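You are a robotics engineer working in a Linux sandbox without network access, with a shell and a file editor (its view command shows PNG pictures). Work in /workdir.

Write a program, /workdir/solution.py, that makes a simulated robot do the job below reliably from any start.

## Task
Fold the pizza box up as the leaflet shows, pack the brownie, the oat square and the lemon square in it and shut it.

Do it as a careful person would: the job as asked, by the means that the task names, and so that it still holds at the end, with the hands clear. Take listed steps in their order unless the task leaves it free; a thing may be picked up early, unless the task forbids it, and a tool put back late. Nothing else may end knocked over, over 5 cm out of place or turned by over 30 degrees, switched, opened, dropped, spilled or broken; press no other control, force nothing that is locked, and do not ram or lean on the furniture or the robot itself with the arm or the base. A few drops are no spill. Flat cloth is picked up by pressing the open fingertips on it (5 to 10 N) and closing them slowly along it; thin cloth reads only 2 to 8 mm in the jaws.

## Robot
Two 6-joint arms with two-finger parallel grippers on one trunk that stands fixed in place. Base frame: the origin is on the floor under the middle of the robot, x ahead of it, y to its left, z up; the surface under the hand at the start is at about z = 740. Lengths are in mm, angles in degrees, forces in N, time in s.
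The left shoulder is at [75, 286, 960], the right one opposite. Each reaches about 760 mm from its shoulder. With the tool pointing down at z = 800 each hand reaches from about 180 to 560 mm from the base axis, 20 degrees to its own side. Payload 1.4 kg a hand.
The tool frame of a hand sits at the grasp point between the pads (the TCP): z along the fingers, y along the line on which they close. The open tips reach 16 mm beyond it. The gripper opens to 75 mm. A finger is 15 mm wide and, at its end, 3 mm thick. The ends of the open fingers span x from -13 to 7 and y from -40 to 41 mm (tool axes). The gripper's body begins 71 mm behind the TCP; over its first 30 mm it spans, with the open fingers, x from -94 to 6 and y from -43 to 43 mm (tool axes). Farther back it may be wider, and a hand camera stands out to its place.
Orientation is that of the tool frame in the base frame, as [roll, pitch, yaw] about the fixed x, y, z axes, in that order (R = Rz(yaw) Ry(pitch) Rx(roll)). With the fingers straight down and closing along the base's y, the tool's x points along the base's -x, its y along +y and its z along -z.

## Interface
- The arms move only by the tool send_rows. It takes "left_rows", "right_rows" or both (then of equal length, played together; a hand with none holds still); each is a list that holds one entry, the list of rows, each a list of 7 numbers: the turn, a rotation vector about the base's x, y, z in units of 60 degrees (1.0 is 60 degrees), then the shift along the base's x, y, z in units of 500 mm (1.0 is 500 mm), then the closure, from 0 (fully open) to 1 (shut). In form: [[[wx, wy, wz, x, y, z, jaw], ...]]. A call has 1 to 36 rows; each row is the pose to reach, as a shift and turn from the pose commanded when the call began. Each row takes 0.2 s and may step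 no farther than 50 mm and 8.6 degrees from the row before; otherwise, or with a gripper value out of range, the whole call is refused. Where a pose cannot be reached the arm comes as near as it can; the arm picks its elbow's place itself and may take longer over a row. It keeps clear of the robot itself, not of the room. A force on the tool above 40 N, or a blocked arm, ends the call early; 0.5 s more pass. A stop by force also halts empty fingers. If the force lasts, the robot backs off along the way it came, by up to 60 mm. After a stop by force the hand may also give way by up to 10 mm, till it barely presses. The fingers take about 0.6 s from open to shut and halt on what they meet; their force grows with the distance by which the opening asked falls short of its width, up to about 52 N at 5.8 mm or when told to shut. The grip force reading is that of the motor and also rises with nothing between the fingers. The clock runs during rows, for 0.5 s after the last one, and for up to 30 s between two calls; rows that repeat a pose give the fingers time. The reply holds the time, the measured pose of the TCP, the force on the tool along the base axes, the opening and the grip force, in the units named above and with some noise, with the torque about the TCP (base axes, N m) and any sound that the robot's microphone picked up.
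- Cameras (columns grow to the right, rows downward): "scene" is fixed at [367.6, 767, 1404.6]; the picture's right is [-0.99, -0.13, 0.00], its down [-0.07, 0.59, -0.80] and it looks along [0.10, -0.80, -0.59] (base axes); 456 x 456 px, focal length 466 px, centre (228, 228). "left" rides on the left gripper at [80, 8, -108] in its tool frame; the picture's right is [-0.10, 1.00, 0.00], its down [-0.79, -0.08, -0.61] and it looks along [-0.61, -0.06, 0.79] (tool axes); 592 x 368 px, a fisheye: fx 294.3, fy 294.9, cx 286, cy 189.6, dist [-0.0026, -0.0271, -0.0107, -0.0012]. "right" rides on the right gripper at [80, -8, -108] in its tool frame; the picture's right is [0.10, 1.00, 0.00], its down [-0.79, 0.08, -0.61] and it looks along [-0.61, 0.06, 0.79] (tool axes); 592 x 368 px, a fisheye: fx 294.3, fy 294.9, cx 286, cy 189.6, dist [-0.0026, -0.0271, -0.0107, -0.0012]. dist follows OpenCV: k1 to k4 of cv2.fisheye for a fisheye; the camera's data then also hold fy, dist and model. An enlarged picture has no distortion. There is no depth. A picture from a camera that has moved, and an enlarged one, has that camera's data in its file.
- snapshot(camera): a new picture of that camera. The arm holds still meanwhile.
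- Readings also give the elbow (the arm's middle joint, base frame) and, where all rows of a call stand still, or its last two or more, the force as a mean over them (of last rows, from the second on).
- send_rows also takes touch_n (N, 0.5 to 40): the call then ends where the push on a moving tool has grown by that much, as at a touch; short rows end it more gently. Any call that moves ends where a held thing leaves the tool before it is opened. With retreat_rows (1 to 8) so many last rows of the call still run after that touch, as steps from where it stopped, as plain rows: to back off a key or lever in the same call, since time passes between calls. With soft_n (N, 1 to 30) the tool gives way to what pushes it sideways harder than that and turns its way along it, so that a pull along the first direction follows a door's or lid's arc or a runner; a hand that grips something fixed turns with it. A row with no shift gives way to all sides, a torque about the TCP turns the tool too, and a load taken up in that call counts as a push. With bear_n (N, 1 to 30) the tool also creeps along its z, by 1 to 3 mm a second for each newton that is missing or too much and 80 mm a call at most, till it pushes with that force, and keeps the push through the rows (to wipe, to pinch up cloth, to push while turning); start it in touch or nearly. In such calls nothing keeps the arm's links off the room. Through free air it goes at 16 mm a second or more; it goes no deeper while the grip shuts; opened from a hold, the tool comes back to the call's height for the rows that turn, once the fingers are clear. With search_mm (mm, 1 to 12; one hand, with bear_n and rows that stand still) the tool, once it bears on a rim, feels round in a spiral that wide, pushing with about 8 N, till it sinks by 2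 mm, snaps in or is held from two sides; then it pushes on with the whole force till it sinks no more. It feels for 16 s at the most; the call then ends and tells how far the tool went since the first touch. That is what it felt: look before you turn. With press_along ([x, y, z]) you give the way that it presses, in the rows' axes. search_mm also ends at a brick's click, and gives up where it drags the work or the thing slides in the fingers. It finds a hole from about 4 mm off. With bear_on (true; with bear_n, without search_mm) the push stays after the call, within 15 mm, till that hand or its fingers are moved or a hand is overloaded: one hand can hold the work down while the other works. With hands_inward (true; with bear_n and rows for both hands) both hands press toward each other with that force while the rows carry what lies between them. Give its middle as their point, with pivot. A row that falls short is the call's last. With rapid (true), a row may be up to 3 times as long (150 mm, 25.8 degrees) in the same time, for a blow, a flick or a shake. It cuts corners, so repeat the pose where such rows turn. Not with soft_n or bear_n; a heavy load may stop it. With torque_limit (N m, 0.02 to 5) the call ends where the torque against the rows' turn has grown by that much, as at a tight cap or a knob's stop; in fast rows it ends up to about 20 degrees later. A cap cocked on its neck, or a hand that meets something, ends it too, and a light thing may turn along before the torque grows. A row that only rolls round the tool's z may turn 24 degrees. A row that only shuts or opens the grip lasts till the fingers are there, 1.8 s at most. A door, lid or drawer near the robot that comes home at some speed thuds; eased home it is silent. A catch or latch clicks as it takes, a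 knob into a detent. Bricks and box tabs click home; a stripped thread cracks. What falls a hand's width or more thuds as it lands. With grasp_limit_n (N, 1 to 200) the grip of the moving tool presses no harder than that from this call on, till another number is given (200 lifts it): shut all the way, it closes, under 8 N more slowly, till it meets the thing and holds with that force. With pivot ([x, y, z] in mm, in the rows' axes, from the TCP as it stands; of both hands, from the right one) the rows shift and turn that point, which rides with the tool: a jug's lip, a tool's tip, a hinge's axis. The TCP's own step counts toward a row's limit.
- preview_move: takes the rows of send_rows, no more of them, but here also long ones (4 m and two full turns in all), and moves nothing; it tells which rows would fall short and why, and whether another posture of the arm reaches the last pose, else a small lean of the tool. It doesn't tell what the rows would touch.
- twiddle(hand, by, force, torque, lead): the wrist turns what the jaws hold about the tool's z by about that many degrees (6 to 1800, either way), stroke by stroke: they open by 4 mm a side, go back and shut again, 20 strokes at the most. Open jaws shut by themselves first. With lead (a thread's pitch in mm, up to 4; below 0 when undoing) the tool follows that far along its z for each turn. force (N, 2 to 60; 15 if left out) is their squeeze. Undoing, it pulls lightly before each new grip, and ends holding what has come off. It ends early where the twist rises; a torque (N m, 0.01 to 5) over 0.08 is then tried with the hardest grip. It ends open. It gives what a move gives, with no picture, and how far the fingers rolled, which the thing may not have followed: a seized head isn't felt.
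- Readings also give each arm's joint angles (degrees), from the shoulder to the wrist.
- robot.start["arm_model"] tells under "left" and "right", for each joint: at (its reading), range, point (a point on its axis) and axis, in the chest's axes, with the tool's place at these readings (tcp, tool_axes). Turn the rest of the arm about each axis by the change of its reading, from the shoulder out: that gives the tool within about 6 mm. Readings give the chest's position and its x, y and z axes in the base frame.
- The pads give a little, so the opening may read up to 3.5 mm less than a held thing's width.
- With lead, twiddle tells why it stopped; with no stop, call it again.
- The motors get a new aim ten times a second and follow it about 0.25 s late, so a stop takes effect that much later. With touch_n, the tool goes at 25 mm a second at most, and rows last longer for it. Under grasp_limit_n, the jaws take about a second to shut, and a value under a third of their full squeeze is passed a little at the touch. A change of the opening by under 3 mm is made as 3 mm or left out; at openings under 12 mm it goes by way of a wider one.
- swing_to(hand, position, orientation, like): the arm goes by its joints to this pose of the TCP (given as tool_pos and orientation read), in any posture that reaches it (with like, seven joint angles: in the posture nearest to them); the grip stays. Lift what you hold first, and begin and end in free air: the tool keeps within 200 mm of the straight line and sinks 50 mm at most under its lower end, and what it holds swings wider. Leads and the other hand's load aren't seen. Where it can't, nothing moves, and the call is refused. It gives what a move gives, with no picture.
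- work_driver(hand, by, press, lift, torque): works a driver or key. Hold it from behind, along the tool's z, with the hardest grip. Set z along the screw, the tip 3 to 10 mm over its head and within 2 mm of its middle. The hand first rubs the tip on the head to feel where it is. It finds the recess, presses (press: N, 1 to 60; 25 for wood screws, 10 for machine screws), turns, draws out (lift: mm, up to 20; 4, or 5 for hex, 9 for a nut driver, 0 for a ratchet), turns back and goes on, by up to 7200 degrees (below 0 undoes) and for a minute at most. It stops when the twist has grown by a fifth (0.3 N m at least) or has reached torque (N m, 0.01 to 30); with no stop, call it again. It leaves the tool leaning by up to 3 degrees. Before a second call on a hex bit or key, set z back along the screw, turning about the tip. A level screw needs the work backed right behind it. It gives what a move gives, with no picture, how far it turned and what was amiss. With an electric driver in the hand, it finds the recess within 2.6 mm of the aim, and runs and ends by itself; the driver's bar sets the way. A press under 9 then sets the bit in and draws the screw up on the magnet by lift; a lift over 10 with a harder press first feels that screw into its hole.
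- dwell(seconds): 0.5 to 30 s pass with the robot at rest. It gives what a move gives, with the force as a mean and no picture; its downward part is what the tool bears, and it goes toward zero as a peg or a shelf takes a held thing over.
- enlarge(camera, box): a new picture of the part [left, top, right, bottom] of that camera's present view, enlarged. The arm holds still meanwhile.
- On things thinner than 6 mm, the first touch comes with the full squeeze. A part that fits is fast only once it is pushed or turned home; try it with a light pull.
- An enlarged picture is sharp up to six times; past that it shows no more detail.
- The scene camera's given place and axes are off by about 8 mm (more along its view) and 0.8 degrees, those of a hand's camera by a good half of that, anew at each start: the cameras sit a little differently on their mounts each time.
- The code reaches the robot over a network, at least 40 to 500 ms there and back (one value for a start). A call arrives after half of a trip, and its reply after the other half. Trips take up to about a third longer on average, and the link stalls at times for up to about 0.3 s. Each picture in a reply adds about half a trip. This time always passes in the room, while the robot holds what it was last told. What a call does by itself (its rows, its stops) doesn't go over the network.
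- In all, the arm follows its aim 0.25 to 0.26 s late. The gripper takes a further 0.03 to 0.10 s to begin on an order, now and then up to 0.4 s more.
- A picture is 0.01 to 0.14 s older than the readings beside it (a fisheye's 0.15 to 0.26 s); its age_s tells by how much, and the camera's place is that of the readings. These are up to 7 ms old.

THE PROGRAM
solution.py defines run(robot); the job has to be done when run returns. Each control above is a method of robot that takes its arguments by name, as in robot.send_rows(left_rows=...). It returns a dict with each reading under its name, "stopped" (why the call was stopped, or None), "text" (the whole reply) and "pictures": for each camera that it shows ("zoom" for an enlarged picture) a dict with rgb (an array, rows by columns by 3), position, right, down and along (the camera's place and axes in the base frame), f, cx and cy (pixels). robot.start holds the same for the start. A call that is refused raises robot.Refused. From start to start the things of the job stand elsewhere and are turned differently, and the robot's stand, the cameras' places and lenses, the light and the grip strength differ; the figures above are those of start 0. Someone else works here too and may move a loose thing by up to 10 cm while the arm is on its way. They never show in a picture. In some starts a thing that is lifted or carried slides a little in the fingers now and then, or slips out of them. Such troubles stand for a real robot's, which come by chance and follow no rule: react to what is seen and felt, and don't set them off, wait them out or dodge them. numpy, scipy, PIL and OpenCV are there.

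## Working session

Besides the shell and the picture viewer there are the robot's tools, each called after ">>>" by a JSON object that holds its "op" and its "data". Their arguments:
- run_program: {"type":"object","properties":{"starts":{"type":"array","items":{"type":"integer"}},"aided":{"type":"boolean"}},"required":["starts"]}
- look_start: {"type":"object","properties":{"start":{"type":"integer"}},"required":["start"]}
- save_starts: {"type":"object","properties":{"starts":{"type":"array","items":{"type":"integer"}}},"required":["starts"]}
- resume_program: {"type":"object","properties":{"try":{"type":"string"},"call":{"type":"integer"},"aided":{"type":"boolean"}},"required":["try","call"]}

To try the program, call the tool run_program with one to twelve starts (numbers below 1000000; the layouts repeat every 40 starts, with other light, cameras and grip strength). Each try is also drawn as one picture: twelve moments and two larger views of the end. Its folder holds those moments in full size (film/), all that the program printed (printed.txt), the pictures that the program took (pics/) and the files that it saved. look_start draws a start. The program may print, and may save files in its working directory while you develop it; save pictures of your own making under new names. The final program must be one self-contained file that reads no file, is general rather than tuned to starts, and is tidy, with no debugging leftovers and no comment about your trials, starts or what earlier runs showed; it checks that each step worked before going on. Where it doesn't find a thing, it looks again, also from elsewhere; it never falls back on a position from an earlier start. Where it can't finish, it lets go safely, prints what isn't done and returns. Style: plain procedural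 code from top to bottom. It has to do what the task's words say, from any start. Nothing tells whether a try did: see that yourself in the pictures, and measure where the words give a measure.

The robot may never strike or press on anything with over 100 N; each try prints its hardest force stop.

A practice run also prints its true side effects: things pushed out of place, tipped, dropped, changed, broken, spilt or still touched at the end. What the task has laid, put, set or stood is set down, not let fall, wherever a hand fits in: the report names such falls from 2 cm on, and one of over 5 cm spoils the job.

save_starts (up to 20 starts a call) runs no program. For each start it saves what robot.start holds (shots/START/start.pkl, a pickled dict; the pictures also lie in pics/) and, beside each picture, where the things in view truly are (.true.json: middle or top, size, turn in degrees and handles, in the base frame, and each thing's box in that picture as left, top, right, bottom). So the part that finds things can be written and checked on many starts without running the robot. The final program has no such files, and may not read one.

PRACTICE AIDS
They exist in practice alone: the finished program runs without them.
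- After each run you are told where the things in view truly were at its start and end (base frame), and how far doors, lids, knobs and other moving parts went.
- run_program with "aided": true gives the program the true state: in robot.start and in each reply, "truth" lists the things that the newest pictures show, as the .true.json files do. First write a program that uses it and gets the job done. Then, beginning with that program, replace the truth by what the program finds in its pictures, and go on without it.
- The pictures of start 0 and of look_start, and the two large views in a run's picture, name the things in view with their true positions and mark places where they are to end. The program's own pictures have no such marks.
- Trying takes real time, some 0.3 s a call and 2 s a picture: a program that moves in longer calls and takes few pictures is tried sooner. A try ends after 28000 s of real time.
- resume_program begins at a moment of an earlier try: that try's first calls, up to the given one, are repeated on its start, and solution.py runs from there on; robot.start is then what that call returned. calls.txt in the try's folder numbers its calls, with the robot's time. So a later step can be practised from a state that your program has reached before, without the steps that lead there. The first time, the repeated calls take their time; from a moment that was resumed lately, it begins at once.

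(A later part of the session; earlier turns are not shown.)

```bash
cd /workdir && cat src/e_fold.py
```

```text
# ---------------------------------------------------------------- shifting the box and holding it down

def on_table(points):
    """How far behind the table's front edge these points of the box are."""
    return from_box(points)[..., 0].min() - S['edge']


def slide(places, low):
    """Poses in the box frame of a hand that slides the box through these places."""
    return [pose(to_box(c + R @ low['p']), S['place'][1].T @ R @ low['R'], low['w'], F=low['F']) for c, R in places]


def raised_sides():
    return [s for s, name in SIDE.items() if S['angles'][name + ' side'] > 50]


def drag_grips():
    """Ways to take hold of the box, each with its drawback: by a side wall, or by pressing on it while it is flat."""
    grips = []
    for s, y, tilt, spin in product(raised_sides(), (0, -30, 30), (0, 15, -15, 30, -30), (90, 270)):
        angle = S['angles'][SIDE[s] + ' side']
        grips.append((abs(tilt) / 5 + abs(y) / 15, pose([s * (76.5 + 27 * cosd(angle)), y, 1.5 + 27 * sind(angle)],
                      turn(Y_AXIS, s * (90 - angle)) @ leaning(tilt, 0, spin), 0, F=-2 * UP)))
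    return grips or [(abs(pitch) / 5 + abs(y - 70) / 15, pose([0, y, 3], turn(UP, spin) @ turn(Y_AXIS, pitch) @ DOWN, 66, F=-12 * UP))
                     for y, pitch, spin in product((20, 70, 170), (0, 20, -20), range(0, 360, 30))]


def drag(target):
    """Slide the box to a place, or part of the way there."""
    here = spot_of(S['place'])
    for part in (1, 0.5, 0.25):
        stops, plans = [placed(*(here + (target - here) * t)) for t in np.linspace(0, part, 4)], []
        for hand, (drawback, grip) in product(HANDS, drag_grips()):
            way = slide(stops, grip)
            above = [shifted(k, -55 * k['R'][:, 2], F=0 * UP, w=max(k['w'], 30)) for k in (way[0], way[-1])]
            score = min(merit(hand, way + above)[0], on_table([k['p'] for k in way]) - 0.4 * grip['w'], 30)
            if score > 0:
                score = min(score, merit(hand, [above[0], way[0]], [SIDE[s] + ' side' for s in raised_sides()])[0])
            plans.append((score - drawback, hand, way, above))
        score, hand, way, above = best_of(plans)
        if score > 5:
            break
    if score < -5:
        raise Setback('the box cannot be dragged')
    first, last, wide = way[0], way[-1], above[0]['w']
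    pull = np.zeros(3) if raised_sides() else 5 * (last['p'] - first['p']) / max(norm(last['p'] - first['p']), 8)
    park(OTHER[hand])
    approach(hand, above[0])
    work(hand, [shifted(first, -10 * first['R'][:, 2], F=0 * UP, w=wide), dict(first, F=0 * UP, w=wide), dict(first, n=5)],
         grasp_limit_n=200)
    if raised_sides() and not 1 < opening(hand) < 7:
        raise Setback('the side wall is not in the jaws')
    work(hand, [dict(k, F=k['F'] + pull) for k in way], step=10, swing=2)
    work(hand, [dict(last, n=2), dict(last, F=0 * UP, w=wide, n=4), above[1]])
    S['place'] = stops[-1]


def free_places(ideal):
    """Where the box is, and where it can be slid without touching anything, nearest to the ideal place first."""
    here, P = spot_of(S['place']), card_points(S['angles'])[::4]
    turns = np.arange(-24, 25, 12) + ideal[2] if raised_sides() else here[2:]
    spots = np.array(list(product(np.arange(-60, 91, 15) + ideal[0], np.arange(-120, 121, 15) + ideal[1], turns)))
    spots = np.vstack([here, spots[np.abs(spots - here).max(1) > 8]])
    gaps = []
    for t in np.linspace(0, 1, 6):
        at = here + t * (spots - here)
        Q = P[:, :2] @ inverse(turn(UP, at[:, 2]))[:, :2, :2] + at[:, None, :2]
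        gaps.append(np.min([Q[..., 0] - 136] + [on_map(distances, Q) + 99 * (TABLE + P[:, 2] > top + 8)
                                                for distances, top in S['things']], (0, 2)))
    free = (np.min(gaps, 0) >= min(gaps[0][0] - 2, 8)) & (gaps[-1] >= 14)
    free[0] = gaps[0][0] > 2 or not free.any()
    cost = norm((spots - ideal) * [1, 0.5, 2.2]) * (np.arange(len(spots)) > 0) - (np.arange(len(spots)) == 0)
    return spots[free][cost[free].argsort()]


def arrange(ideal, planner, *arguments):
    """Plan a step, after sliding the box to a place that suits it, if need be."""
    for enough in (13, 8, 6, 4, 2, None):
        place, plans = S['place'], []
        for spot in free_places(np.array(ideal, float))[:60] if enough else [spot_of(place)]:
            S['place'] = placed(*spot)
            here = norm(spot - spot_of(place)) < 1
            plan = planner(*arguments)
            plans.append((plan[0] + 4 * here, here, spot, plan))
            if plan[0] > (enough or 0 if here else 17 - len(plans) / 5):
                break
        S['place'] = place
        _, here, spot, plan = best_of(plans)
        if plan[0] < (enough or 0) - 5 and len(plans) > 1:
            here, spot = False, plans[1][2]
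        if here and plan[0] > -3:
            return plan[1:]
        if here:
            break
        attempt(drag, spot)
        look()
    raise Unfinished('the arms do not reach the box')


def holds(hand, spots, press, turns=LEANS):
    """Ways to press on the box with shut fingers at one of the spots: score, spot, turn and balls."""
    turns, spots = np.tile(turns, (len(spots), 1, 1)), np.repeat(spots, len(turns), 0)
    c, R = from_box(spots), S['place'][1] @ turns
    Q, margin = backward(hand, c - R @ TIP, R)
    usable = (margin > 6) & ((c[:, 0] > S['edge'] + 15) | (press == 0))
    spots, turns, c, Q, margin = (v[usable] for v in (spots, turns, c, Q, margin))
    B, aimed = balls(hand, Q, 0), aimed_balls(hand, Q, 0, overshoot(hand, Q, c, -press * UP))
    score = np.min([(margin - 3) * 3, room(B) * 2, off_body(hand, aimed) * 2], 0)
    for lift in (0, 25, 50):
        score[score > 10] = np.minimum(score[score > 10], 3 * off_card(B[score > 10] + lift * UP))
    return [v[score > 10] for v in (score, spots, turns, B, aimed)]


def best_hold(options, other):
    """The hold that keeps best clear of the other arm."""
    score, spots, turns, B, aimed = options
    if other is None or not len(score):
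        return -99, None
    gap = np.minimum(apart(B, other), apart(aimed, other)) - 15
    total = np.minimum(np.minimum(score, gap), 36) + 0.02 * (np.minimum(score, 60) + np.minimum(gap, 60))
    return total.max(), pose(spots[total.argmax()], turns[total.argmax()], 0)


def hold_down(hand, hold, press):
    park(OTHER[hand])
    approach(hand, shifted(hold, 65 * UP))
    work(hand, [shifted(hold, 10 * UP), hold, dict(hold, F=-press * UP)], grasp_limit_n=20)


def range_of(name, low, high):
    return [{name: angle} for angle in range(low, high + 1, 2)]


# ---------------------------------------------------------------- sides, wings and the lid's flap

# Each of them: the middle of its crease, its length, the least angle at which it is to rest and the fold that gives it.
FLAPS = {'left side': ((-76.5, 0), 45.4, 81, 168), 'right side': ((76.5, 0), 45.4, 81, 168),
         'left lid wing': ((-72, 215), 37.8, 51, 115), 'right lid wing': ((72, 215), 37.8, 51, 115),
         'lid flap': ((0, 280.4), 38.1, 89, 173)}


def flap_grip(name, side, pitch, shift):
    """How a hand stands astride a flap: `side` tells which finger is the inner one."""
    inward = -np.array([*PANELS[name][2], 0.0])
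    R = np.array([np.cross(inward * side, -UP), inward * side, -UP]).T @ turn(Y_AXIS, pitch)
    return dict(crease=np.array([*FLAPS[name][0], 1.5]) + shift * np.cross(UP, inward), inward=inward,
                length=FLAPS[name][1], side=side, R=R, heel=-4 * np.sign(pitch))


def astride(g, a, z, tilt, span, w, press=0, along=0, finger=1, n=0):
    """The inner fingertip (finger -1: the outer) a inside the crease and z over it; a tilt lifts the outer one."""
    return pose(g['crease'] + a * g['inward'] + z * UP, turn(np.cross(UP, g['inward']), tilt) @ g['R'], w,
                (g['heel'], finger * g['side'] * (span / 2 + 1), 14), along * g['inward'] - press * UP, n)


def ratchet(hand, g, start, slope):
    """With one finger on the crease, take the flap's edge on the other and tilt it up, a little more each time."""
    L = g['length']
    wide = L + 13
    both = astride(g, 6 - wide / 2, 0, -3.4, wide, wide, 18, finger=0)
    approach(hand, astride(g, 7, 60, 6, wide, wide))
    work(hand, [astride(g, 7, 12, -3.4, wide, wide), dict(both, F=0 * UP, n=2), both], wait=1, grasp_limit_n=20)
    felt = rotvec(S['place'][1].T @ forward(hand, true_joints(hand))[1] @ both['R'].T) @ np.cross(UP, g['inward'])
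    level = np.clip(np.degrees(felt), -4, 4) - slope
    work(hand, [astride(g, 7, 1.5, level, wide, wide, 17, 2, n=2), astride(g, 1, 1.5, level, L, L - 1, 17, 1, n=4)], wait=1)
    for tilt in (30, 45, 48)[int(start > 12) + int(start > 20):]:
        work(hand, [astride(g, 2, 1.5, level, L, 0, 17, 2)], wait=5, grasp_limit_n=10)
        span = opening(hand)
        work(hand, [astride(g, 3, 1.5, tilt, span, 0, 17)], swing=5)
        slipped = opening(hand) < max(span - 9, 0.6 * L)
        work(hand, [astride(g, 3, 1.5, tilt, wide, wide, 17, n=3)])
        if slipped or tilt == 48:
            break
        work(hand, [astride(g, 3, 1.5, level, wide, wide, 17)])
    work(hand, [astride(g, 3, 1.5, tilt - 10, wide, wide, 5), astride(g, 15, 10, 10, wide, wide),
                astride(g, 25, 20, 2, 75, 75, n=3), astride(g, 25, 60, 2, 75, 75)])


def stroke_way(g, start, end, top=42, press=17):
    """Fold a raised flap over with the outer finger while the inner one holds the box down.

    The ways: lifting the flap's edge on the pad, folding it on once the edge can slide there, and going back.
    """
    L = g['length']
    a = min(68 - L * cosd(start), L + 11)

    def point(angle, r):
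        return np.array([-r * cosd(angle) - 1.5 * sind(angle), r * sind(angle) - 1.5 * cosd(angle)])

    def polar(v):
        return norm(v), np.degrees(np.arctan2(v[1], -v[0]))

    last = min(end, 90 + top)
    (d0, e0), (d1, e1) = polar(point(start, L) - [a, 1.5]), polar(point(last, L) - [a, 1.5])
    first_depth, last_depth = d0 * sind(e0 - 2), max(8, d1 * sind(e1 - top))
    lift, fold = [astride(g, a, 55, 2, 75, 75), astride(g, a, 10, 2, 75, 75), astride(g, a, 1.5, 2, 75, 75, n=2),
                  astride(g, a, 1.5, 2, 75, 75, press)], []
    for t in np.linspace(0, 1, int((last - start) / 6) + 1):
        angle, depth = start + t * (last - start), first_depth + t * (last_depth - first_depth)
        d, e = polar(point(angle, L) - [a, 1.5])
        w, tilt = np.sqrt(d * d - depth * depth) - 1, min(top, e - np.degrees(np.arcsin(depth / d)))
        (lift if angle - tilt < 64 else fold).append(astride(g, a, 1.5, tilt, w, w, press, 3))
    for i, angle in enumerate(np.linspace(last, end, int((end - last) / 4) + 1)[1:]):
        tip = point(angle, L - last_depth)
        d, e = polar(tip - [a, 3])
        w, tilt = d - 2, min(top, e)
        fold.append(astride(g, *tip, tilt, w, w, min(22, press + (angle - last) / 1.5), 7 * (180 - angle) / 45, -1, 1 if i else 3))
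    back = [astride(g, a, 1.5, b, v, v, 12, n=1) for b, v in np.linspace([tilt, w], [top, 75], 7)]
    return lift, fold, ([astride(g, a, 1.5, tilt, w, w, 12)] + back[1:]
                        + [astride(g, a, 1.5, top, 75, 75), astride(g, a, 45, top - 10, 75, 75)])


def stroke(hand, g, start, end):
    lift, fold, back = stroke_way(g, start, end)
    approach(hand, lift[0])
    work(hand, lift[1:], swing=5, grasp_limit_n=11)
    work(hand, fold, wait=1, swing=3, grasp_limit_n=30)
    work(hand, back)


def plan_flap(name):
    plans, (L, _, end) = [(-99,)], FLAPS[name][1:]
    for pitch, shift, side in product((0, 12, -12, 24, -24), (0, -14, 14, -27, 27), (1, -1)):
        oddity = abs(pitch) / 3 + abs(shift) / 9
        if 24 - oddity > best_of(plans)[0]:
            g = flap_grip(name, side, pitch, shift)
            lift, fold, back = stroke_way(g, 70, end)
            way = [astride(g, 7, 60, 6, L + 13, L + 13), astride(g, 7, 1.5, -5, L + 13, L + 13, 17),
                   astride(g, 3, 1.5, 48, L, L, 17)] + (lift + fold)[::-4] + back[-3::2]
            for hand in HANDS:
                score = min(merit(hand, way, descendants([name]))[0], on_table([k['p'] for k in way]) - 15, 24)
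                plans.append((score - oddity, hand, g))
    return best_of(plans)


def fold_flap(name, ideal):
    """Fold a flap beyond its angle, in stages, until it springs back to that angle."""
    (least, end), slopes = FLAPS[name][2:], [3.8, 3.2, 4.6, 5.5]
    for _ in range(14):
        hand, g = arrange(ideal, plan_flap, name)
        start = S['angles'][name]
        park(OTHER[hand])
        if start < 30:
            attempt(ratchet, hand, g, start, slopes[0])
            slopes = slopes[1:] + slopes[:1]
        elif start < 66 and end > 140:
            attempt(stroke, hand, g, start, 115 if start < 50 else 140)
        elif attempt(stroke, hand, g, start, end):
            end = min(end + 3, 177)
        look([range_of(name, -4, 110)], slant=25 * (start < 30))
        if S['angles'][name] > least:
            return
    raise Unfinished('the %s does not stay folded' % name)


# ---------------------------------------------------------------- the ears

def ear_name(sx, sy):
    return SIDE[sx] + (' front ear' if sy < 0 else ' back ear')


def ear_way(sx, sy, pitch, end, z=22):
    """Sweep an ear round with the inner finger and pinch it against its side wall; and the way back."""
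    depth, start = 43 - z, S['angles'][ear_name(sx, sy)] - 16
    edge = 7 + depth * np.tan(np.radians(max(pitch, 0))) if sy > 0 else 6 + (depth - 2) * np.tan(np.radians(41 - pitch))
    lean = cosd(S['angles'][SIDE[sx] + ' side'])
    wall = 76.5 + 30 * lean

    def at(e, up=0):
        r = np.interp(e, [20, 70, 110, 150], [43, 37, 37, 43])
        inner = wall - r * sind(e) + 1.5 * cosd(e) + 5 * np.clip(3 * cosd(e), 0, 1)
        w = max(wall + 1.5 + np.interp(e, [98, 124], [18, 0]) - inner, 13)
        push = np.interp(e, [start + 16, start + 50, 110, 135], [0, 2, 2.5, 0]) * np.array([-sx * cosd(e), -sy * sind(e), 0])
        y = 78.25 + r * cosd(e) + 1.5 * sind(e) + edge
        return pose([sx * (inner + w / 2), sy * y, z + (2.5 + r * lean) * max(sind(e), 0) + up],
                    leaning(pitch, sx * np.interp(e, [25, 75], [12, 0]), 90), w, F=push)

    start = min(start - 8 * (start < 0), 55)
    sweep = [at(start, 45), at(start)] + [at(e) for e in np.arange(end, start, -8)[::-1]]
    return sweep, [dict(k, F=np.zeros(3)) for k in [at(e) for e in (150, 135, 120, 105, 90, 68)] + [at(68, 45)]]


def plan_ear(sx, sy):
    spots = [(-sx * x, -sy * y, 3) for x, y in product((0, 30), (45, 66) if sy < 0 else (45, 108))]
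    plans = [(-99,)]
    for hand in HANDS:
        own = [(*merit(hand, ear_way(sx, sy, pitch, 166)[0][::2]), pitch) for pitch in (0, 12, 24)]
        if best_of(own)[0] > best_of(plans)[0]:
            options = holds(OTHER[hand], spots, 22)
            for score, B, pitch in own:
                clear, hold = best_hold(options, B)
                plans.append((min(min(score, 36) - (pitch / 10 if sy > 0 else (24 - pitch) / 6), clear), hand, pitch, hold))
    return best_of(plans)


def sweep_ear(sx, sy, end, hand, pitch, hold):
    hold_down(OTHER[hand], hold, 22)
    sweep, back = ear_way(sx, sy, pitch, end)
    approach(hand, sweep[0])
    work(hand, sweep[1:-5], grasp_limit_n=200)
    work(hand, sweep[-5:], wait=1)
    work(hand, back)
    park(hand)
    lift_off(OTHER[hand])


def fold_ear(sx, sy, ideal):
    name = ear_name(sx, sy)
    for end in (166, 168, 170, 172, 172):
        attempt(sweep_ear, sx, sy, end, *arrange(ideal, plan_ear, sx, sy))
        look([range_of(name, -20, 110), range_of(SIDE[sx] + ' side', 60, 94), range_of(name, -20, 110)])
        if S['angles'][name] > 82:
            return
    raise Unfinished('the %s does not stay folded' % name)


# ---------------------------------------------------------------- the front wall

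FRONT = [{'front wall': a, 'wall top': 0.42 * b, 'inner wall': 0.58 * b}
         for a in range(0, 77, 4) for b in range(0, 131, 10) if b < 3 * a + 5]
FRONT.append({name: LATCHED[name] for name in FRONT[0]})


def tip_way(sx, lean, cam, angle=45):
    """Clamp a side wall, tip the tray onto its front strip, so that the table bends that, and set it down."""
    R = leaning(-lean, 0, 90 * cam)
    grip, hinge = np.array([78 * sx, -15, 14]), np.array([0, -81.6, 0])

    def at(a, press):
        return pose(hinge + turn(X_AXIS, a) @ (grip - hinge), turn(X_AXIS, a) @ R, 0, F=-press * UP)

    up = [at(a, 4) for a in np.linspace(0, angle, 7)[1:]]
    return ([pose(grip + 65 * UP, R, 45), pose(grip, R, 45), pose(grip, R, 0, n=5)], up,
            up[-2::-1] + [at(0, 0), pose(grip, R, 35, n=3), pose(grip + 65 * UP, R, 35)])


def plan_tip():
    plans = []
    for hand, sx, lean, cam in product(HANDS, SIDE, (5, 15, 25), (1, -1)):
        ways = tip_way(sx, lean, cam)
        score = min(merit(hand, ways[0] + ways[1])[0], on_table([0, -115, 0]), 30)
        plans.append((score - abs(lean - 15) / 5 - 4 * (cam < 0), hand, ways))
    return best_of(plans)


def tip_tray(hand, ways):
    park(OTHER[hand])
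    approach(hand, ways[0][0])
    work(hand, ways[0][1:], grasp_limit_n=200)
    if not 1 < opening(hand) < 6:
        raise Setback('the side wall is not in the jaws')
    work(hand, ways[1], swing=4)
    work(hand, ways[2], swing=4)


def strip_point(front, top, r):
    """(y, z) on the outer face of the inner wall, r from its crease, with the front wall and the top folded so far."""
    def along(a):
        return np.array([-cosd(a), sind(a)])

    return [-81.6, 1.5] + 47 * along(front) + 6.7 * along(front + top / 2) + r * along(front + top) + 1.5 * along(front + top - 90)


def roll_way(pitch, x):
    """For the right hand: raise the front strip, push it up and over the ears, and fold the inner wall down."""
    R, front = leaning(0, pitch), S['angles']['front wall']
    top = S['angles']['wall top'] + S['angles']['inner wall']

    def at(y, z, w, finger, F=(0, 0), n=0, tilt=0):
        return pose([x, y, z], turn(X_AXIS, tilt) @ R, w, (4, -finger * w / 2, 14), (0, *F), n)

    def against(a, b):
        return strip_point(a, b, 46) - [0, 14] if a + b < 90 else strip_point(a, b, 32)

    rise = []
    if front < 32:
        y, z = against(front, top)
        rise = [at(y - 12, z + 55, 70, -1), at(y - 12, max(z, 4), 70, -1), at(y, max(z, 4), 70, -1, (2.5, 0))]
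        for a in np.linspace(front, 86, 9)[1:]:
            rise.append(at(*against(a, top + 0.35 * (a - front)), np.interp(a, [25, 60], [70, 45]), -1,
                           (np.interp(a, [20, 90], [3, 3.5]), np.interp(a, [20, 70], [1.5, 0]))))
        rise += [at(*against(65, 18), 45, -1), at(*against(42, 6), 45, -1), at(*against(42, 6) + [0, 55], 45, -1)]
        front, top = 42, 6
    if front + top < 128:
        last = max(top, 34)
        over = [at(*against(front, top) + [-14, 55], 4, 1, n=4), at(*against(front, top) + [-14, 0], 4, 1)]
        over += [at(*against(front + t * (89 - front), top + t * (last - top)) - [5, 0], w, 1, (f, 0))
                 for t, w, f in ((0.27, 8, 1), (0.54, 24, 2), (0.79, 40, 2.5), (1, 56, 3))]
        over += [at(*strip_point(88, b, 32) - [4 * cosd(b), 0], 62, 1, np.array([cosd(b), -sind(b)]) * (2.5 + b / 18))
                 for b in np.linspace(last, 98, 6)[1:]]
    else:
        y, z = strip_point(front, 0, -13)
        over = [at(y - 14, z + 70, 70, -1, tilt=35), at(y - 14, z, 70, -1, tilt=35)]
        over += [at(*strip_point(a, 0, -13), 66, -1, ((a - front) / 7, 0), tilt=35) for a in np.linspace(front, 88, 4)]
        over += [at(-84, 42, 46, -1, (5, 0), tilt=30), at(-84, 42, 46, -1, (4, 0), tilt=14)]
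    down = [at(*strip_point(90, b, 32), min(w, over[-1]['w']), 1, (-g, -f), 2) for b, w, g, f in
            ((110, 62, 2, 8), (124, 56, 3, 8), (136, 42, 2, 8), (148, 30, 0, 7), (160, 21, 0, 5), (172, 14, 0, 4), (180, 8, 0, 3))]
    return rise, over, down


def plan_roll():
    plans = [(-99,)]
    for s, hand in SIDE.items():
        own = []
        for pitch, x in product((10, 22, 35), (10, 35)):
            ways = [sided(s, way) for way in roll_way(pitch, x)]
            own.append((*merit(hand, sum(ways, [])), ways, (35 - pitch) / 10 + (35 - x) / 20))
        if best_of(own)[0] > best_of(plans)[0]:
            floor = holds(OTHER[hand], [(x * s, y, 3) for x in (-35, -20, 0, 20) for y in (10, 30, 50)], 20)
            wall = holds(OTHER[hand], [(-48 * s, -75.5, 66)], 30, LEANS[(abs(LEANS[:, 0, 1]) > 0.8) & (LEANS[:, 2, 2] < -0.85)])
            for score, B, ways, oddity in own:
                if score > 0:
                    (clear, hold), (free, seat) = best_hold(floor, B[-18::2]), best_hold(wall, B[-1:])
                    plans.append((min(score, clear, free + 4, 30) - oddity, hand, ways, hold, seat))
    return best_of(plans)


def roll_over(hand, ways, hold, seat):
    """Roll the inner wall over the ears, pinch the double wall and press it down till its tabs click home."""
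    holder, (rise, over, down) = OTHER[hand], ways
    hold_down(holder, hold, 20)
    approach(hand, (rise + over)[0])
    work(hand, (rise + over)[1:], grasp_limit_n=200)
    work(hand, down)
    work(hand, [dict(down[-1], w=0, n=6)], grasp_limit_n=8)
    lift_off(holder)
    if not 7 < opening(hand) < 14:
        raise Setback('the inner wall is not down')
    travel(holder, on_box([shifted(seat, 30 * UP)])[0])
    seat = shifted(seat, -14 * UP)
    with suppress(Setback):
        work(holder, [seat] + [dict(seat, F=-press * UP, n=3) for press in (8, 15, 21, 27)], wait=3)
    lift_off(holder, 50)
    park(holder)
    lift_off(hand, w=35)


def fold_front(ideal):
    clicks, seated = S['clicks'], 0
    for _ in range(7):
        if S['angles']['front wall'] < 9:
            attempt(tip_tray, *arrange(ideal, plan_tip))
        else:
            seated += attempt(roll_over, *arrange(ideal, plan_roll))
        if S['clicks'] >= clicks + 2:
            S['angles'].update(LATCHED)
            return look()
        look([FRONT], slant=25)
        if seated > 1 and S['angles']['inner wall'] == LATCHED['inner wall']:
            return
    raise Unfinished('the front wall does not lock')
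```

```bash
cd /workdir && cat src/a_arm.py src/b_box.py
```

```text
"""Fold the pizza box as its leaflet shows, pack the three cakes in it and shut it.

Lengths are in mm, forces in N. The box frame has its origin on the table under the middle of the
box's floor, x across the box and y toward the lid.
"""
import re
from contextlib import suppress
from itertools import product

import cv2
import numpy as np
from scipy.ndimage import map_coordinates
from scipy.optimize import least_squares
from scipy.spatial import cKDTree
from scipy.spatial.transform import Rotation

HANDS = ('left', 'right')
OTHER = {'left': 'right', 'right': 'left'}
SIGN = {'left': 1, 'right': -1}
TABLE = 740.0
X_AXIS, Y_AXIS, UP = np.eye(3)
DOWN = np.diag([-1.0, 1.0, -1.0])
S = {}  # what is known just now: the robot, its arms, the box and the room round it


class Setback(Exception):
    """A move or a step did not go as planned."""


class Unfinished(Exception):
    """The job cannot be taken further."""


def sind(a):
    return np.sin(np.radians(a))


def cosd(a):
    return np.cos(np.radians(a))


def norm(v):
    return np.linalg.norm(v, axis=-1)


def rot(w):
    w = np.asarray(w, float)
    return Rotation.from_rotvec(w.reshape(-1, 3)).as_matrix().reshape(w.shape[:-1] + (3, 3))


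def turn(axis, degrees):
    return rot(np.radians(np.asarray(degrees, float))[..., None] * axis)


def rotvec(R):
    return Rotation.from_matrix(R.reshape(-1, 3, 3)).as_rotvec().reshape(R.shape[:-1])


def times(R, v):
    return (R @ np.asarray(v, float)[..., None])[..., 0]


def inverse(R):
    return np.swapaxes(R, -1, -2)


# ---------------------------------------------------------------- the arms

Q_ZERO = np.radians([0, 0, 90, 0, 90, 0])
Q_LOW = np.radians([-148, -88, 2, -88, 2, -118])
Q_HIGH = np.radians([173, 118, 175, 88, 178, 118])
JOINTS = np.array([[60, 0, 919.1], [80, 0, 960], [80, 0, 1224], [325, 0, 1284], [399, 0, 1284], [434.3, 0, 1284]])
TCP = np.array([565.3, 0, 1240])
TOOL = np.array([[0, 0, 1.0], [0, 1, 0], [-1, 0, 0]])
TIP = np.array([0, 0, 14.0])  # the fingertips in the tool frame
MASSES = [(1, 1.24, (80, 0, 1092)), (2, 0.85, (202.5, 0, 1254)), (3, 0.46, (362, 0, 1284)),
          (4, 0.35, (434.3, 0, 1284)), (5, 0.7, (480.3, 0, 1280))]  # link, kg, place
STIFFNESS = np.array([80, 80, 80, 10, 10, 10.0])  # N m per radian
FRICTION = np.radians([0.45, 0.85, 0.55, 0.3, 0.45, 0.45])  # how far the joints trail their command
LASH = np.array([0.185, 0.03, 0.05, 0.05, 0.04, 0.08])  # how far they trail their reading, degrees
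Q_USUAL = np.radians([20, 25, 85, 70, 90, 0])
# Errors of an arm, as expected and their spread. Rows: the joints' offsets, their bend per N m of weight, their play
# under it and their drift per radian (degrees); the shift and turn of the camera on its mount, and of the arm's foot.
ERRORS = np.array([[0, 0.7, -0.3, 0, 0, 0], [0, 0, 0.22, 0, 0, 0], [0, 0, 0, 0.2, 0.05, 0.35],
                   [0, 0, -0.4, -0.55, -0.4, 0], [0, 0, 0, 0, 0, 0], [5, 0, -2.5, 0, -1.2, 0]])
ERROR_SPREAD = np.array([[0.7, 0.7, 0.7, 2, 2, 2], [0, 0, 0.03, 0, 0.3, 0], [0, 0, 0, 0.2, 0, 0.3],
                         [0.3, 0.3, 0.3, 0.3, 0.3, 0.3], [3, 3, 4, 0.35, 0.35, 0.35], [15, 8, 5, 0.4, 0.6, 0]])
AS_READ = 0 * ERRORS  # the arm as the robot takes it to be


def foot(hand, errors=None):
    """Turn and shift that take an arm to its place on the trunk."""
    shift, tilt = np.split((S['errors'][hand] if errors is None else errors)[5], 2)
    R, pivot = rot(np.radians(tilt)), np.array([60, 0, 900])
    return R, pivot - R @ pivot + shift + [0, 300 * SIGN[hand], 0]


def links(hand, q, errors=None):
    """Turn and shift of each link, and the point and direction of each joint's axis."""
    s = SIGN[hand]
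    axes = np.array([[0, 0, -s], [0, 1, 0], [0, 1, 0], [0, 1, 0], [0, 0, s], [-s, 0, 0]], float)
    turns, (R, t), out = rot((q - Q_ZERO)[..., None] * axes), foot(hand, errors), []
    for i in range(6):
        point = R @ JOINTS[i] + t + 0 * q[..., :3]
        R = R @ turns[..., i, :, :]
        t = point - R @ JOINTS[i]
        out.append((R, t, point, R @ axes[i]))
    return out


def forward(hand, q, errors=None):
    R, t = links(hand, q, errors)[5][:2]
    return R @ TCP + t, R @ TOOL


def backward(hand, p, R, errors=None):
    """Joint angles for a tool pose, and their margin to the limits in degrees (below 0: out of reach)."""
    s, (R0, t0) = SIGN[hand], foot(hand, errors)
    c = (p + R @ [-44, 0, -166.3] - t0) @ R0 - [60, 0, 960]
    az = np.arctan2(c[..., 1], c[..., 0])
    ca, sa = np.cos(az)[..., None], np.sin(az)[..., None]
    M = R0.T @ R @ TOOL.T
    m0, m1 = ca * M[..., 0, :] + sa * M[..., 1, :], ca * M[..., 1, :] - sa * M[..., 0, :]
    pitch = (np.arctan2(-M[..., 2, 0], m0[..., 0]) + np.pi / 2) % (2 * np.pi) - np.pi / 2
    r, z = np.hypot(c[..., 0], c[..., 1]) - 20 - 74 * np.cos(pitch), c[..., 2] + 74 * np.sin(pitch)
    d = np.hypot(r, z)
    upper = np.arctan2(r, z) - np.arccos(np.clip((264 ** 2 + d * d - 252.24 ** 2) / (528 * d), -1, 1))
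    fore = np.arctan2(r - 264 * np.sin(upper), z - 264 * np.cos(upper)) % (2 * np.pi) - np.radians(76.24)
    q = np.stack([-s * az, upper, fore - upper + np.pi / 2, pitch - fore,
                  np.pi / 2 + s * np.arcsin(np.clip(m1[..., 0], -1, 1)), -s * np.arctan2(-m1[..., 2], m1[..., 1])], -1)
    return q, np.minimum(np.degrees(np.minimum(q - Q_LOW, Q_HIGH - q)).min(-1), (514 - d) / 2)


def torques(L, point, force):
    """Joint torques (N m) of a force at a point."""
    return np.stack([(np.cross(axis, point - at) * force).sum(-1) for _, _, at, axis in L], -1) / 1000


def weight_torques(hand, q):
    L = links(hand, q)
    return sum(torques(L, L[i][0] @ c + L[i][1], -9.81 * m * UP) * (np.arange(6) <= i) for i, m, c in MASSES)


def misreading(hand, q, lag=0.0, errors=None, tau=None):
    """True minus read joint angles; `lag` is how far the readings are behind their command, `tau` the load."""
    offset, bend, play, drift = (S['errors'][hand] if errors is None else errors)[:4]
    tau = weight_torques(hand, q) if tau is None else tau
    return np.radians(offset + bend * tau + play * np.tanh(tau / 0.05) + drift * (q - Q_USUAL) - LASH * np.tanh(lag / 0.0026))


def read_joints(hand):
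    R = Rotation.from_euler('xyz', S['reply'][hand + '_orientation'], degrees=True).as_matrix()
    return backward(hand, np.array(S['reply'][hand + '_tool_pos']), R, AS_READ)[0]


def true_joints(hand):
    q = read_joints(hand)
    lag = S[hand]['sent'] - q
    return q + misreading(hand, q, lag, tau=weight_torques(hand, q) - STIFFNESS * lag * S[hand]['F'].any())


def opening(hand):
    return S['reply'][hand + '_gripper_width']


def take_over(hand, w):
    """Go on from where the arm is read to be."""
    q = read_joints(hand)
    S[hand] = dict(sent=q, aim=q + misreading(hand, q), lead=np.zeros(6), w=w, F=np.zeros(3), off=np.zeros(3), adrift=True)


# ---------------------------------------------------------------- moving

def pose(p, R, w=None, off=TIP, F=(0, 0, 0), n=0):
    """A waypoint: the tool's point `off` is at p and pushes with F; the jaws are w apart; n rows lead there."""
    return dict(p=np.array(p, float), R=R, w=w, off=np.array(off, float), F=np.array(F, float), n=n)


def shifted(k, by, **changes):
    return dict(k, p=k['p'] + by, **changes)


def sided(s, way):
    """A way as it is (s = 1), or its mirror image across the box for the other hand (s = -1)."""
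    M, N = np.diag([s, 1, 1]), np.diag([1, s, 1])
    return [dict(k, p=M @ k['p'], R=M @ k['R'] @ N, off=N @ k['off'], F=M @ k['F']) for k in way]


def leaning(tilt, pitch, spin=180):
    """A tool turned about the upright, then leant toward the box's right and toward its front."""
    return turn(X_AXIS, tilt) @ turn(Y_AXIS, pitch) @ turn(UP, spin) @ DOWN


def on_box(way):
    c, R = S['place']
    return [dict(k, p=c + R @ k['p'], R=R @ k['R'], F=R @ k['F']) for k in way]


def tool_poses(way):
    return np.array([k['p'] - k['R'] @ k['off'] for k in way]), np.array([k['R'] for k in way])


def call(control, **arguments):
    """Use one of the robot's controls, and count the clicks that are heard meanwhile."""
    reply = getattr(S['robot'], control)(**arguments)
    S['clicks'] += reply['text'].count('click')
    return reply


def send(jobs, resumes=3, **options):
    """Play rows of joint targets and openings, for one hand or both. Card that leaves the jaws does not end them."""
    parts, tables = 0, {}
    for hand, rows in jobs.items():
        Q = np.vstack([S[hand]['sent'], rows[:, :6]])
        p, R = forward(hand, Q)
        parts = np.max([parts + 0 * rows[:, 0], norm(np.diff(p, axis=0)) / 44,
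                        np.degrees(norm(rotvec(R[1:] @ inverse(R[:-1])))) / 7.8,
                        np.degrees(abs(np.diff(Q, axis=0))).max(1) / (5.5 if norm(S[hand]['F']) > 6 else 11)], 0)
    steps = np.concatenate([i + np.arange(1, m + 1) / m for i, m in enumerate(parts.astype(int) + 1)])
    fine = {hand: np.array([np.interp(steps, range(len(rows) + 1), np.r_[first, column]) for first, column
                            in zip(S[hand]['sent'], rows.T)] + [rows[np.ceil(steps - 1e-6).astype(int) - 1, 6]]).T
            for hand, rows in jobs.items()}
    for first in range(0, len(steps), 36):
        for hand in jobs:
            chunk = fine[hand][first:first + 36]
            (p0, R0), (p, R) = forward(hand, S[hand]['sent'], AS_READ), forward(hand, chunk[:, :6], AS_READ)
            table = np.c_[np.degrees(rotvec(R @ R0.T)) / 60, (p - p0) / 500, np.clip(1 - chunk[:, 6] / 75, 0, 1)]
            tables[hand + '_rows'] = [table.tolist()]
            S[hand].update(sent=chunk[-1, :6], w=chunk[-1, 6])
        S['reply'] = reply = call('send_rows', **options, **tables)
        short = re.search(r'\(row (\d+): ([^;]*); short by', reply['text'])
        if reply['stopped'] and 'held thing' in reply['stopped'] and resumes:
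            row = min(first + int(re.search(r'\d+', reply['stopped'])[0]), len(steps) - 1)
            pressing = {hand: np.r_[S[hand]['sent'], S[hand]['w']][None] for hand in HANDS
                        if hand not in jobs and S[hand]['F'].any()}
            for hand in HANDS:
                S[hand].update(sent=read_joints(hand), adrift=True)
            if pressing:
                send(pressing)
            return send({hand: rows[row:] for hand, rows in fine.items()}, resumes - 1, **options)
        if reply['stopped'] or short:
            for hand in HANDS if reply['stopped'] else jobs:
                take_over(hand, 0 if S[hand]['w'] == 0 else opening(hand))
                if not reply['stopped']:
                    S[hand]['sent'] = fine[hand][first + int(short[1]) - 1, :6]
            S['margin'] = min(S['margin'] + 4 * ('body' in reply['text']), 18)
            raise Setback(reply['stopped'] or short[2])


def swing_true(hand):
    """After a stop or a shortfall, make the arm's command the one that is kept here."""
    p, R = forward(hand, S[hand]['sent'], AS_READ)
    try:
        S['reply'] = call(
            'swing_to', hand=hand, position=p.tolist(), like=list(S['reply'][hand + '_joint angles']),
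            orientation=Rotation.from_matrix(R).as_euler('xyz', degrees=True).tolist())
        S[hand]['adrift'] = False
    except S['robot'].Refused as refusal:
        print('Refused:', refusal)


def follow(jobs, wait=0, **options):
    """Take the arms through true joint angles, allowing for misreading and friction."""
    rows = {}
    for hand, (Q, W, push) in jobs.items():
        arm, lead = S[hand], []
        for step in np.diff(np.vstack([arm['aim'], Q]), axis=0):
            arm['lead'] = np.clip(arm['lead'] + 3 * step, -FRICTION, FRICTION)
            lead.append(arm['lead'])
        aims = np.c_[np.clip(Q - misreading(hand, Q) + lead + push, Q_LOW + 0.02, Q_HIGH - 0.02), W]
        rows[hand], arm['aim'] = np.vstack([aims] + [aims[-1]] * wait), Q[-1]
    send(rows, **options)


def overshoot(hand, Q, point, force):
    """How far the soft joints must be aimed beyond Q to push with that force."""
    push = torques(links(hand, Q), point, force) / STIFFNESS
    return push * np.minimum(1, 76 / (norm(forward(hand, Q + push)[0] - forward(hand, Q)[0]) + 1e-9))[..., None]


def straight(hand, way, step, swing):
    """Joint angles, openings and pushes that lead straight from waypoint to waypoint."""
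    arm, rows = S[hand], []
    (p, R), w, F, off = forward(hand, arm['aim']), arm['w'], arm['F'], arm['off']
    for k in way:
        start, v = p + R @ k['off'], rotvec(k['R'] @ R.T)
        far = max(norm(k['p'] - start), norm(k['p'] - k['R'] @ k['off'] - p))
        n = k['n'] or int(max(far / step, np.degrees(norm(v)) / swing, norm(k['F'] - F) / 3.5)) + 1
        w = w if k['w'] is None else k['w']
        for t in np.arange(1, n + 1) / n:
            Rt, c = rot(v * t) @ R, start + (k['p'] - start) * t
            rows.append((c - Rt @ k['off'], Rt, w, c + Rt @ (off - k['off']) * (1 - t), F + (k['F'] - F) * t))
        p, R, F, off = rows[-1][0], rows[-1][1], k['F'], k['off']
    P, R, W, touch, forces = (np.array(column) for column in zip(*rows))
    Q, margin = backward(hand, P, R)
    if margin.min() < -1:
        raise Setback('a pose is beyond the %s arm' % hand)
    return Q, W, overshoot(hand, Q, touch, forces)


def move_hands(ways, step=30, swing=6.5, **options):
    follow({hand: straight(hand, way, step, swing) for hand, way in ways.items()}, **options)
    for hand, way in ways.items():
        S[hand].update(F=way[-1]['F'], off=way[-1]['off'])


def move(hand, way, **options):
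    move_hands({hand: way}, **options)


def work(hand, way, **options):
    move(hand, on_box(way), **options)


def fingertips(hand):
    p, R = forward(hand, true_joints(hand))
    return p + R @ TIP


def touching(hand):
    """Where that point of the tool is which its last waypoint was about."""
    p, R = forward(hand, true_joints(hand))
    return p + R @ S[hand]['off']


def pushing(hand):
    """The force with which the tool pushes, from how far the joints stay behind their command."""
    q, trust = read_joints(hand), 1 / np.array([0.4, 1.3, 0.8, 0.1, 0.08, 0.08])
    p, R = forward(hand, q)
    J = torques(links(hand, q), p + R @ S[hand]['off'], np.eye(3)).T
    return np.linalg.lstsq(J * trust[:, None], STIFFNESS * (S[hand]['sent'] - q) * trust, rcond=None)[0]


# ---------------------------------------------------------------- the box

def mirrored(half):
    return half + [(-x, y) for x, y in half[::-1]]


def flipped(s, outline):
    return [(s * x, y) for x, y in outline]


# Each panel: its parent, a point of its crease, the way out from there and its outline, all as it lies flat.
PANELS = {'floor': (None, (0, 0), (0, 1), mirrored([(76.5, 81.6), (76.5, -81.6)])),
          'front wall': ('floor', (0, -81.6), (0, -1), mirrored([(76.3, -81.6), (76.3, -128.6)])),
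          'wall top': ('front wall', (0, -128.6), (0, -1), mirrored([(72.4, -128.6), (72, -135.3)])),
          'inner wall': ('wall top', (0, -135.3), (0, -1), mirrored([(72, -135.3), (69.6, -178.4)])),
          'back wall': ('floor', (0, 81.6), (0, 1), mirrored([(75.5, 128.9), (75.5, 81.6)])),
          'lid': ('back wall', (0, 128.9), (0, 1), mirrored([(72, 280.4), (72, 128.9)])),
          'lid flap': ('lid', (0, 280.4), (0, 1), mirrored([(54.8, 318.5), (66.4, 280.4)]))}
LATCHED = {'front wall': 89.4, 'wall top': 84, 'inner wall': 96, 'left side': 89.5, 'right side': 89.5,
           'left front ear': 90, 'right front ear': 90}  # the angles that the tabs in their slots fix
SIDE = {-1: 'left', 1: 'right'}
for s, name in SIDE.items():
    PANELS[name + ' side'] = ('floor', (76.5 * s, 0), (s, 0), flipped(
        s, [(76.5, 78.25), (121.9, 78.25), (121.9, -78.25), (76.5, -78.25)]))
    PANELS[name + ' front ear'] = (name + ' side', (0, -78.25), (0, -1), flipped(
        s, [(78.6, -78.25), (119.9, -78.25), (119.8, -117.2), (109.6, -136.9), (78.6, -136.9)]))
    PANELS[name + ' back ear'] = (name + ' side', (0, 78.25), (0, 1), flipped(
        s, [(78.7, 78.25), (78.7, 131.9), (110.5, 131.9), (120, 112.4), (120, 78.25)]))
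    PANELS[name + ' lid wing'] = ('lid', (72 * s, 0), (s, 0), flipped(
        s, [(72, 273), (109.7, 258.1), (109.8, 176.7), (102.6, 162.3), (94.8, 150), (86.9, 141.1), (79, 135.9),
            (72, 134.2)]))


def panel_frames(angles):
    """Turn and shift that take each panel from flat to its place in the box frame."""
    frames = {}
    for name, (parent, crease, out, _) in PANELS.items():
        R0, t0 = frames[parent] if parent else (np.eye(3), np.zeros(3))
        crease, R = np.array([*crease, 1.5]), turn(np.array([out[1], -out[0], 0.0]), angles.get(name, 0))
        frames[name] = (R0 @ R, t0 + R0 @ (crease - R @ crease))
    return frames


def spread(outline, step=8):
    """Points all over a panel."""
    P = np.array(outline, 'f4')
    grid = np.mgrid[P[:, 0].min():P[:, 0].max():step, P[:, 1].min():P[:, 1].max():step].reshape(2, -1).T
    points = [p for p in grid if cv2.pointPolygonTest(P, (float(p[0]), float(p[1])), False) > 0]
    for a, b in zip(P, np.roll(P, 1, 0)):
        points += list(np.linspace(a, b, int(norm(b - a) / step) + 2))
    return np.c_[points, np.full(len(points), 1.5)]


PANEL_POINTS = {name: spread(panel[3]) for name, panel in PANELS.items()}


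def card_points(angles, skip=()):
    return np.vstack([PANEL_POINTS[name] @ R.T + t for name, (R, t) in panel_frames(angles).items() if name not in skip])


def placed(x, y, yaw):
    return np.array([x, y, TABLE]), turn(UP, yaw)


def yaw_of(R):
    return np.degrees(np.arctan2(R[1, 0], R[0, 0]))


def spot_of(place):
    return np.array([*place[0][:2], yaw_of(place[1])])


def to_box(p):
    return (p - S['place'][0]) @ S['place'][1]


def from_box(p):
    return np.asarray(p, float) @ S['place'][1].T + S['place'][0]


# ---------------------------------------------------------------- keeping clear

# The arm as balls (x, y, z, radius): a finger and the gripper in the tool frame, the rest on its links.
FINGER = np.array([(0, 2, 8, 6), (-8, 5, -15, 13), (-15, 9, -44, 20), (-50, 10, -50, 15), (-82, 11, -56, 15)], float)
PALM = np.array([(-20, 22, -78, 24), (-68, 22, -78, 24), (-20, -22, -78, 24), (-68, -22, -78, 24), (-44, 0, -105, 32),
                 (-44, 0, -135, 32), (-44, 0, -166, 32), (92, 0, -120, 22), (20, 0, -118, 10), (55, 0, -119, 10)], float)
LIMBS = {3: np.array([(399, 0, 1319, 40), (399, 0, 1349, 44), (325, 0, 1284, 38), (362, 0, 1314, 38)], float),
         2: np.array([(x, 0, 1284, 35) for x in (275, 225, 175, 125, 80)], float),
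         1: np.array([(80, 0, z, 40) for z in (1224, 1145, 1066)], float)}
RADII = np.vstack([FINGER, FINGER, PALM, *LIMBS.values()])[:, 3]
CELL, MAP_CORNER, MAP_SHAPE = 4.0, np.array([0, -700.0]), (250, 350)  # the map of the table


def balls(hand, q, w, errors=None):
    L = links(hand, q, errors)
    R, p = L[5][0] @ TOOL, L[5][0] @ TCP + L[5][1]
    finger = FINGER[:, :3] + np.asarray(w, float)[..., None, None] * [0, 0.5, 0] + 0 * p[..., None, :]
    tool = np.concatenate([finger, finger * [1, -1, 1], PALM[:, :3] + 0 * p[..., None, :]], -2)
    limbs = [B[:, :3] @ inverse(L[i][0]) + L[i][1][..., None, :] for i, B in LIMBS.items()]
    return np.concatenate([tool @ inverse(R) + p[..., None, :]] + limbs, -2)


def aimed_balls(hand, Q, w, push=0):
    """The arm where the robot takes it to be sent."""
    return balls(hand, Q - misreading(hand, Q) + push, w, AS_READ)


def on_map(distances, P):
    cell = np.clip(((P[..., :2] - MAP_CORNER) / CELL + 0.5).astype(int), 0, np.array(MAP_SHAPE) - 1)
    return distances[cell[..., 0], cell[..., 1]]


def off_body(hand, B):
    """Least distance of the balls from the robot's chest and shoulder."""
    d = np.minimum(np.hypot(np.maximum(B[..., 0] - 161, 0), np.maximum(B[..., 2] - 857, 0)),
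                   np.hypot(B[..., 0] - 60, B[..., 1] - 300 * SIGN[hand]) - 66)
    return (d - RADII)[..., :-6].min(-1) - S['margin']


def room(B):
    """Least distance of the balls from the table and the things on it."""
    d = B[..., 2] - TABLE - 3
    d[..., [0, 1, 5, 6]] = 999
    for distances, top in S['things']:
        d = np.minimum(d, np.hypot(on_map(distances, B), np.maximum(B[..., 2] - top, 0)))
    return (d - RADII).min(-1)


def off_card(B, angles=None, skip=()):
    """Least distance of the balls from the panels that stand up."""
    P = card_points(angles or S['angles'], skip)
    P = np.vstack([from_box(P[P[:, 2] > 8]), np.zeros(3)])
    return (np.minimum(cKDTree(P).query(B, distance_upper_bound=120)[0], 120) - RADII).min(-1)


def apart(B, other):
    """Least distance of the balls from those of the other arm, in any of its poses."""
    A, C = B.reshape(-1, 3).astype('f4'), other.reshape(-1, 3).astype('f4')
    d = np.sqrt(np.maximum((A * A).sum(1)[:, None] + (C * C).sum(1) - 2 * A @ C.T, 0))
    d -= np.tile(RADII, len(C) // len(RADII)).astype('f4')
    return (d.min(1).reshape(B.shape[:-1]) - RADII).min(-1)


def arm_now(hand):
    """The arm where it is and where it is aimed."""
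    return np.array([balls(hand, S[hand]['aim'], S[hand]['w']), balls(hand, S[hand]['sent'], S[hand]['w'], AS_READ)])


def reach(hand, way):
    """Joint angles, their margins and the balls along a way, and the balls where its forces aim the arm."""
    P, R = tool_poses(way)
    Q, margin = backward(hand, P, R)
    W = [k['w'] or 0 for k in way]
    push = overshoot(hand, Q, np.array([k['p'] for k in way]), np.array([k['F'] for k in way]))
    return Q, margin, balls(hand, Q, W), aimed_balls(hand, Q, W, push)


def between(points):
    return np.vstack([np.linspace(a, b, int(np.degrees(abs(b - a).max()) / 3.5) + 2)[1:]
                      for a, b in zip(points[:-1], points[1:])])


def raised(hand, p, R, z):
    """Joint angles at the highest place up to z over a pose that the arm reaches."""
    Q, margin = backward(hand, p + np.linspace(0, max(z - p[2], 0), 9)[:, None] * UP, R + np.zeros((9, 1, 1)))
    return Q[max(np.cumprod(margin > 2).sum() - 1, 0)]


def travel(hand, target, wait=0):
    """Go to a waypoint in free air by a route that keeps clear of everything."""
    arm, dice = S[hand], np.random.default_rng(0)
    w = arm['w'] if target['w'] is None else target['w']
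    start, end = forward(hand, arm['aim']), (target['p'] - target['R'] @ target['off'], target['R'])
    goal, margin = backward(hand, *end)
    if margin < -1:
        raise Setback('a pose is beyond the %s arm' % hand)
    other, best = arm_now(OTHER[hand]), (-np.inf, None)
    for attempt in range(160):
        heights = [0, 860, 900, 950][attempt] + np.zeros(2) if attempt < 4 else dice.uniform(800, 1000, 2)
        a, b = raised(hand, *start, heights[0]), raised(hand, *end, heights[1])
        middle = (a + b) / 2 + (attempt > 3) * dice.normal(0, [0.3, 0.35, 0.25, 0.3, 0.25, 0.2])
        Q = between([arm['aim'], a, np.clip(middle, Q_LOW + 0.1, Q_HIGH - 0.1), b, goal])
        B = balls(hand, Q, max(w, arm['w']))
        tips = forward(hand, Q)[0][:, 2] - 14 - TABLE
        clear = np.min([room(B) * 2, off_body(hand, aimed_balls(hand, Q, 75)) * 2, off_card(B) * 1.5,
                        apart(B, other) - 5, tips], 0)
        score = clear.min() - min(clear[0], clear[-1], 30)
        if score > best[0]:
            best = (score, Q)
        if score > -3:
            break
    if best[0] < -20:
        raise Setback('no clear way for the %s arm' % hand)
    p, R = forward(hand, np.vstack([arm['aim'], best[1]]))
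    cost = np.cumsum(np.maximum(norm(np.diff(p, axis=0)) / 38, np.degrees(norm(rotvec(R[1:] @ inverse(R[:-1])))) / 7.2))
    at = np.linspace(0, cost[-1], int(cost[-1]) + 2)[1:]
    Q = np.array([np.interp(at, np.r_[0, cost], np.r_[first, column]) for first, column in zip(arm['aim'], best[1].T)]).T
    arm['F'], arm['off'] = np.zeros(3), target['off']
    follow({hand: (Q, [w] * len(Q), 0)}, wait=wait)
    if arm['adrift']:
        swing_true(hand)


def park(hand):
    """Take a hand out of the way, to its own side of the box."""
    y = np.clip(SIGN[hand] * S['place'][0][1] + 310, 330, 560)
    target = pose([250, y * SIGN[hand], 975], turn(UP, SIGN[hand] * (y - 300) / 6) @ DOWN, 75)
    if norm(fingertips(hand) - target['p']) > 60:
        travel(hand, target)


def lift_off(hand, height=70, w=None):
    """Stop pushing and go straight up."""
    p, R = forward(hand, S[hand]['aim'])
    top = forward(hand, raised(hand, p, R, p[2] + height))[0]
    move(hand, [pose(p + R @ TIP, R, w, n=3), pose(top + R @ TIP, R)])


def recover():
    """After a setback: let go and lift clear."""
    for hand in HANDS:
        for _ in range(3):
            try:
                if fingertips(hand)[2] < 880 or S[hand]['F'].any():
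                    lift_off(hand, w=min(opening(hand) + 20, 75) if opening(hand) > 1 else 0)
                if S[hand]['adrift']:
                    swing_true(hand)
                break
            except (Setback, S['robot'].Refused):
                take_over(hand, opening(hand))


def attempt(action, *arguments):
    """Do something, and tell whether it went through without a setback."""
    try:
        action(*arguments)
        return True
    except (Setback, S['robot'].Refused) as setback:
        print('Setback:', setback)
        recover()
        return False


def merit(hand, way, skip=None, angles=None):
    """How safely the arm goes a way on the box (under 0: not at all), and its balls on it, as reached and as aimed."""
    way = on_box(way)
    margin = backward(hand, *tool_poses(way))[1].min()
    if margin < 0:
        return 4 * margin - 20, None
    _, _, B, aimed = reach(hand, way)
    score = min(4 * margin, 2 * room(B).min(), 2 * off_body(hand, aimed).min())
    if skip is not None and score > 0:
        score = min(score, 3 * off_card(B, angles, skip).min())
    return score, np.stack([B, aimed], 1)


def best_of(plans):
    return max(plans, key=lambda plan: plan[0])
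```

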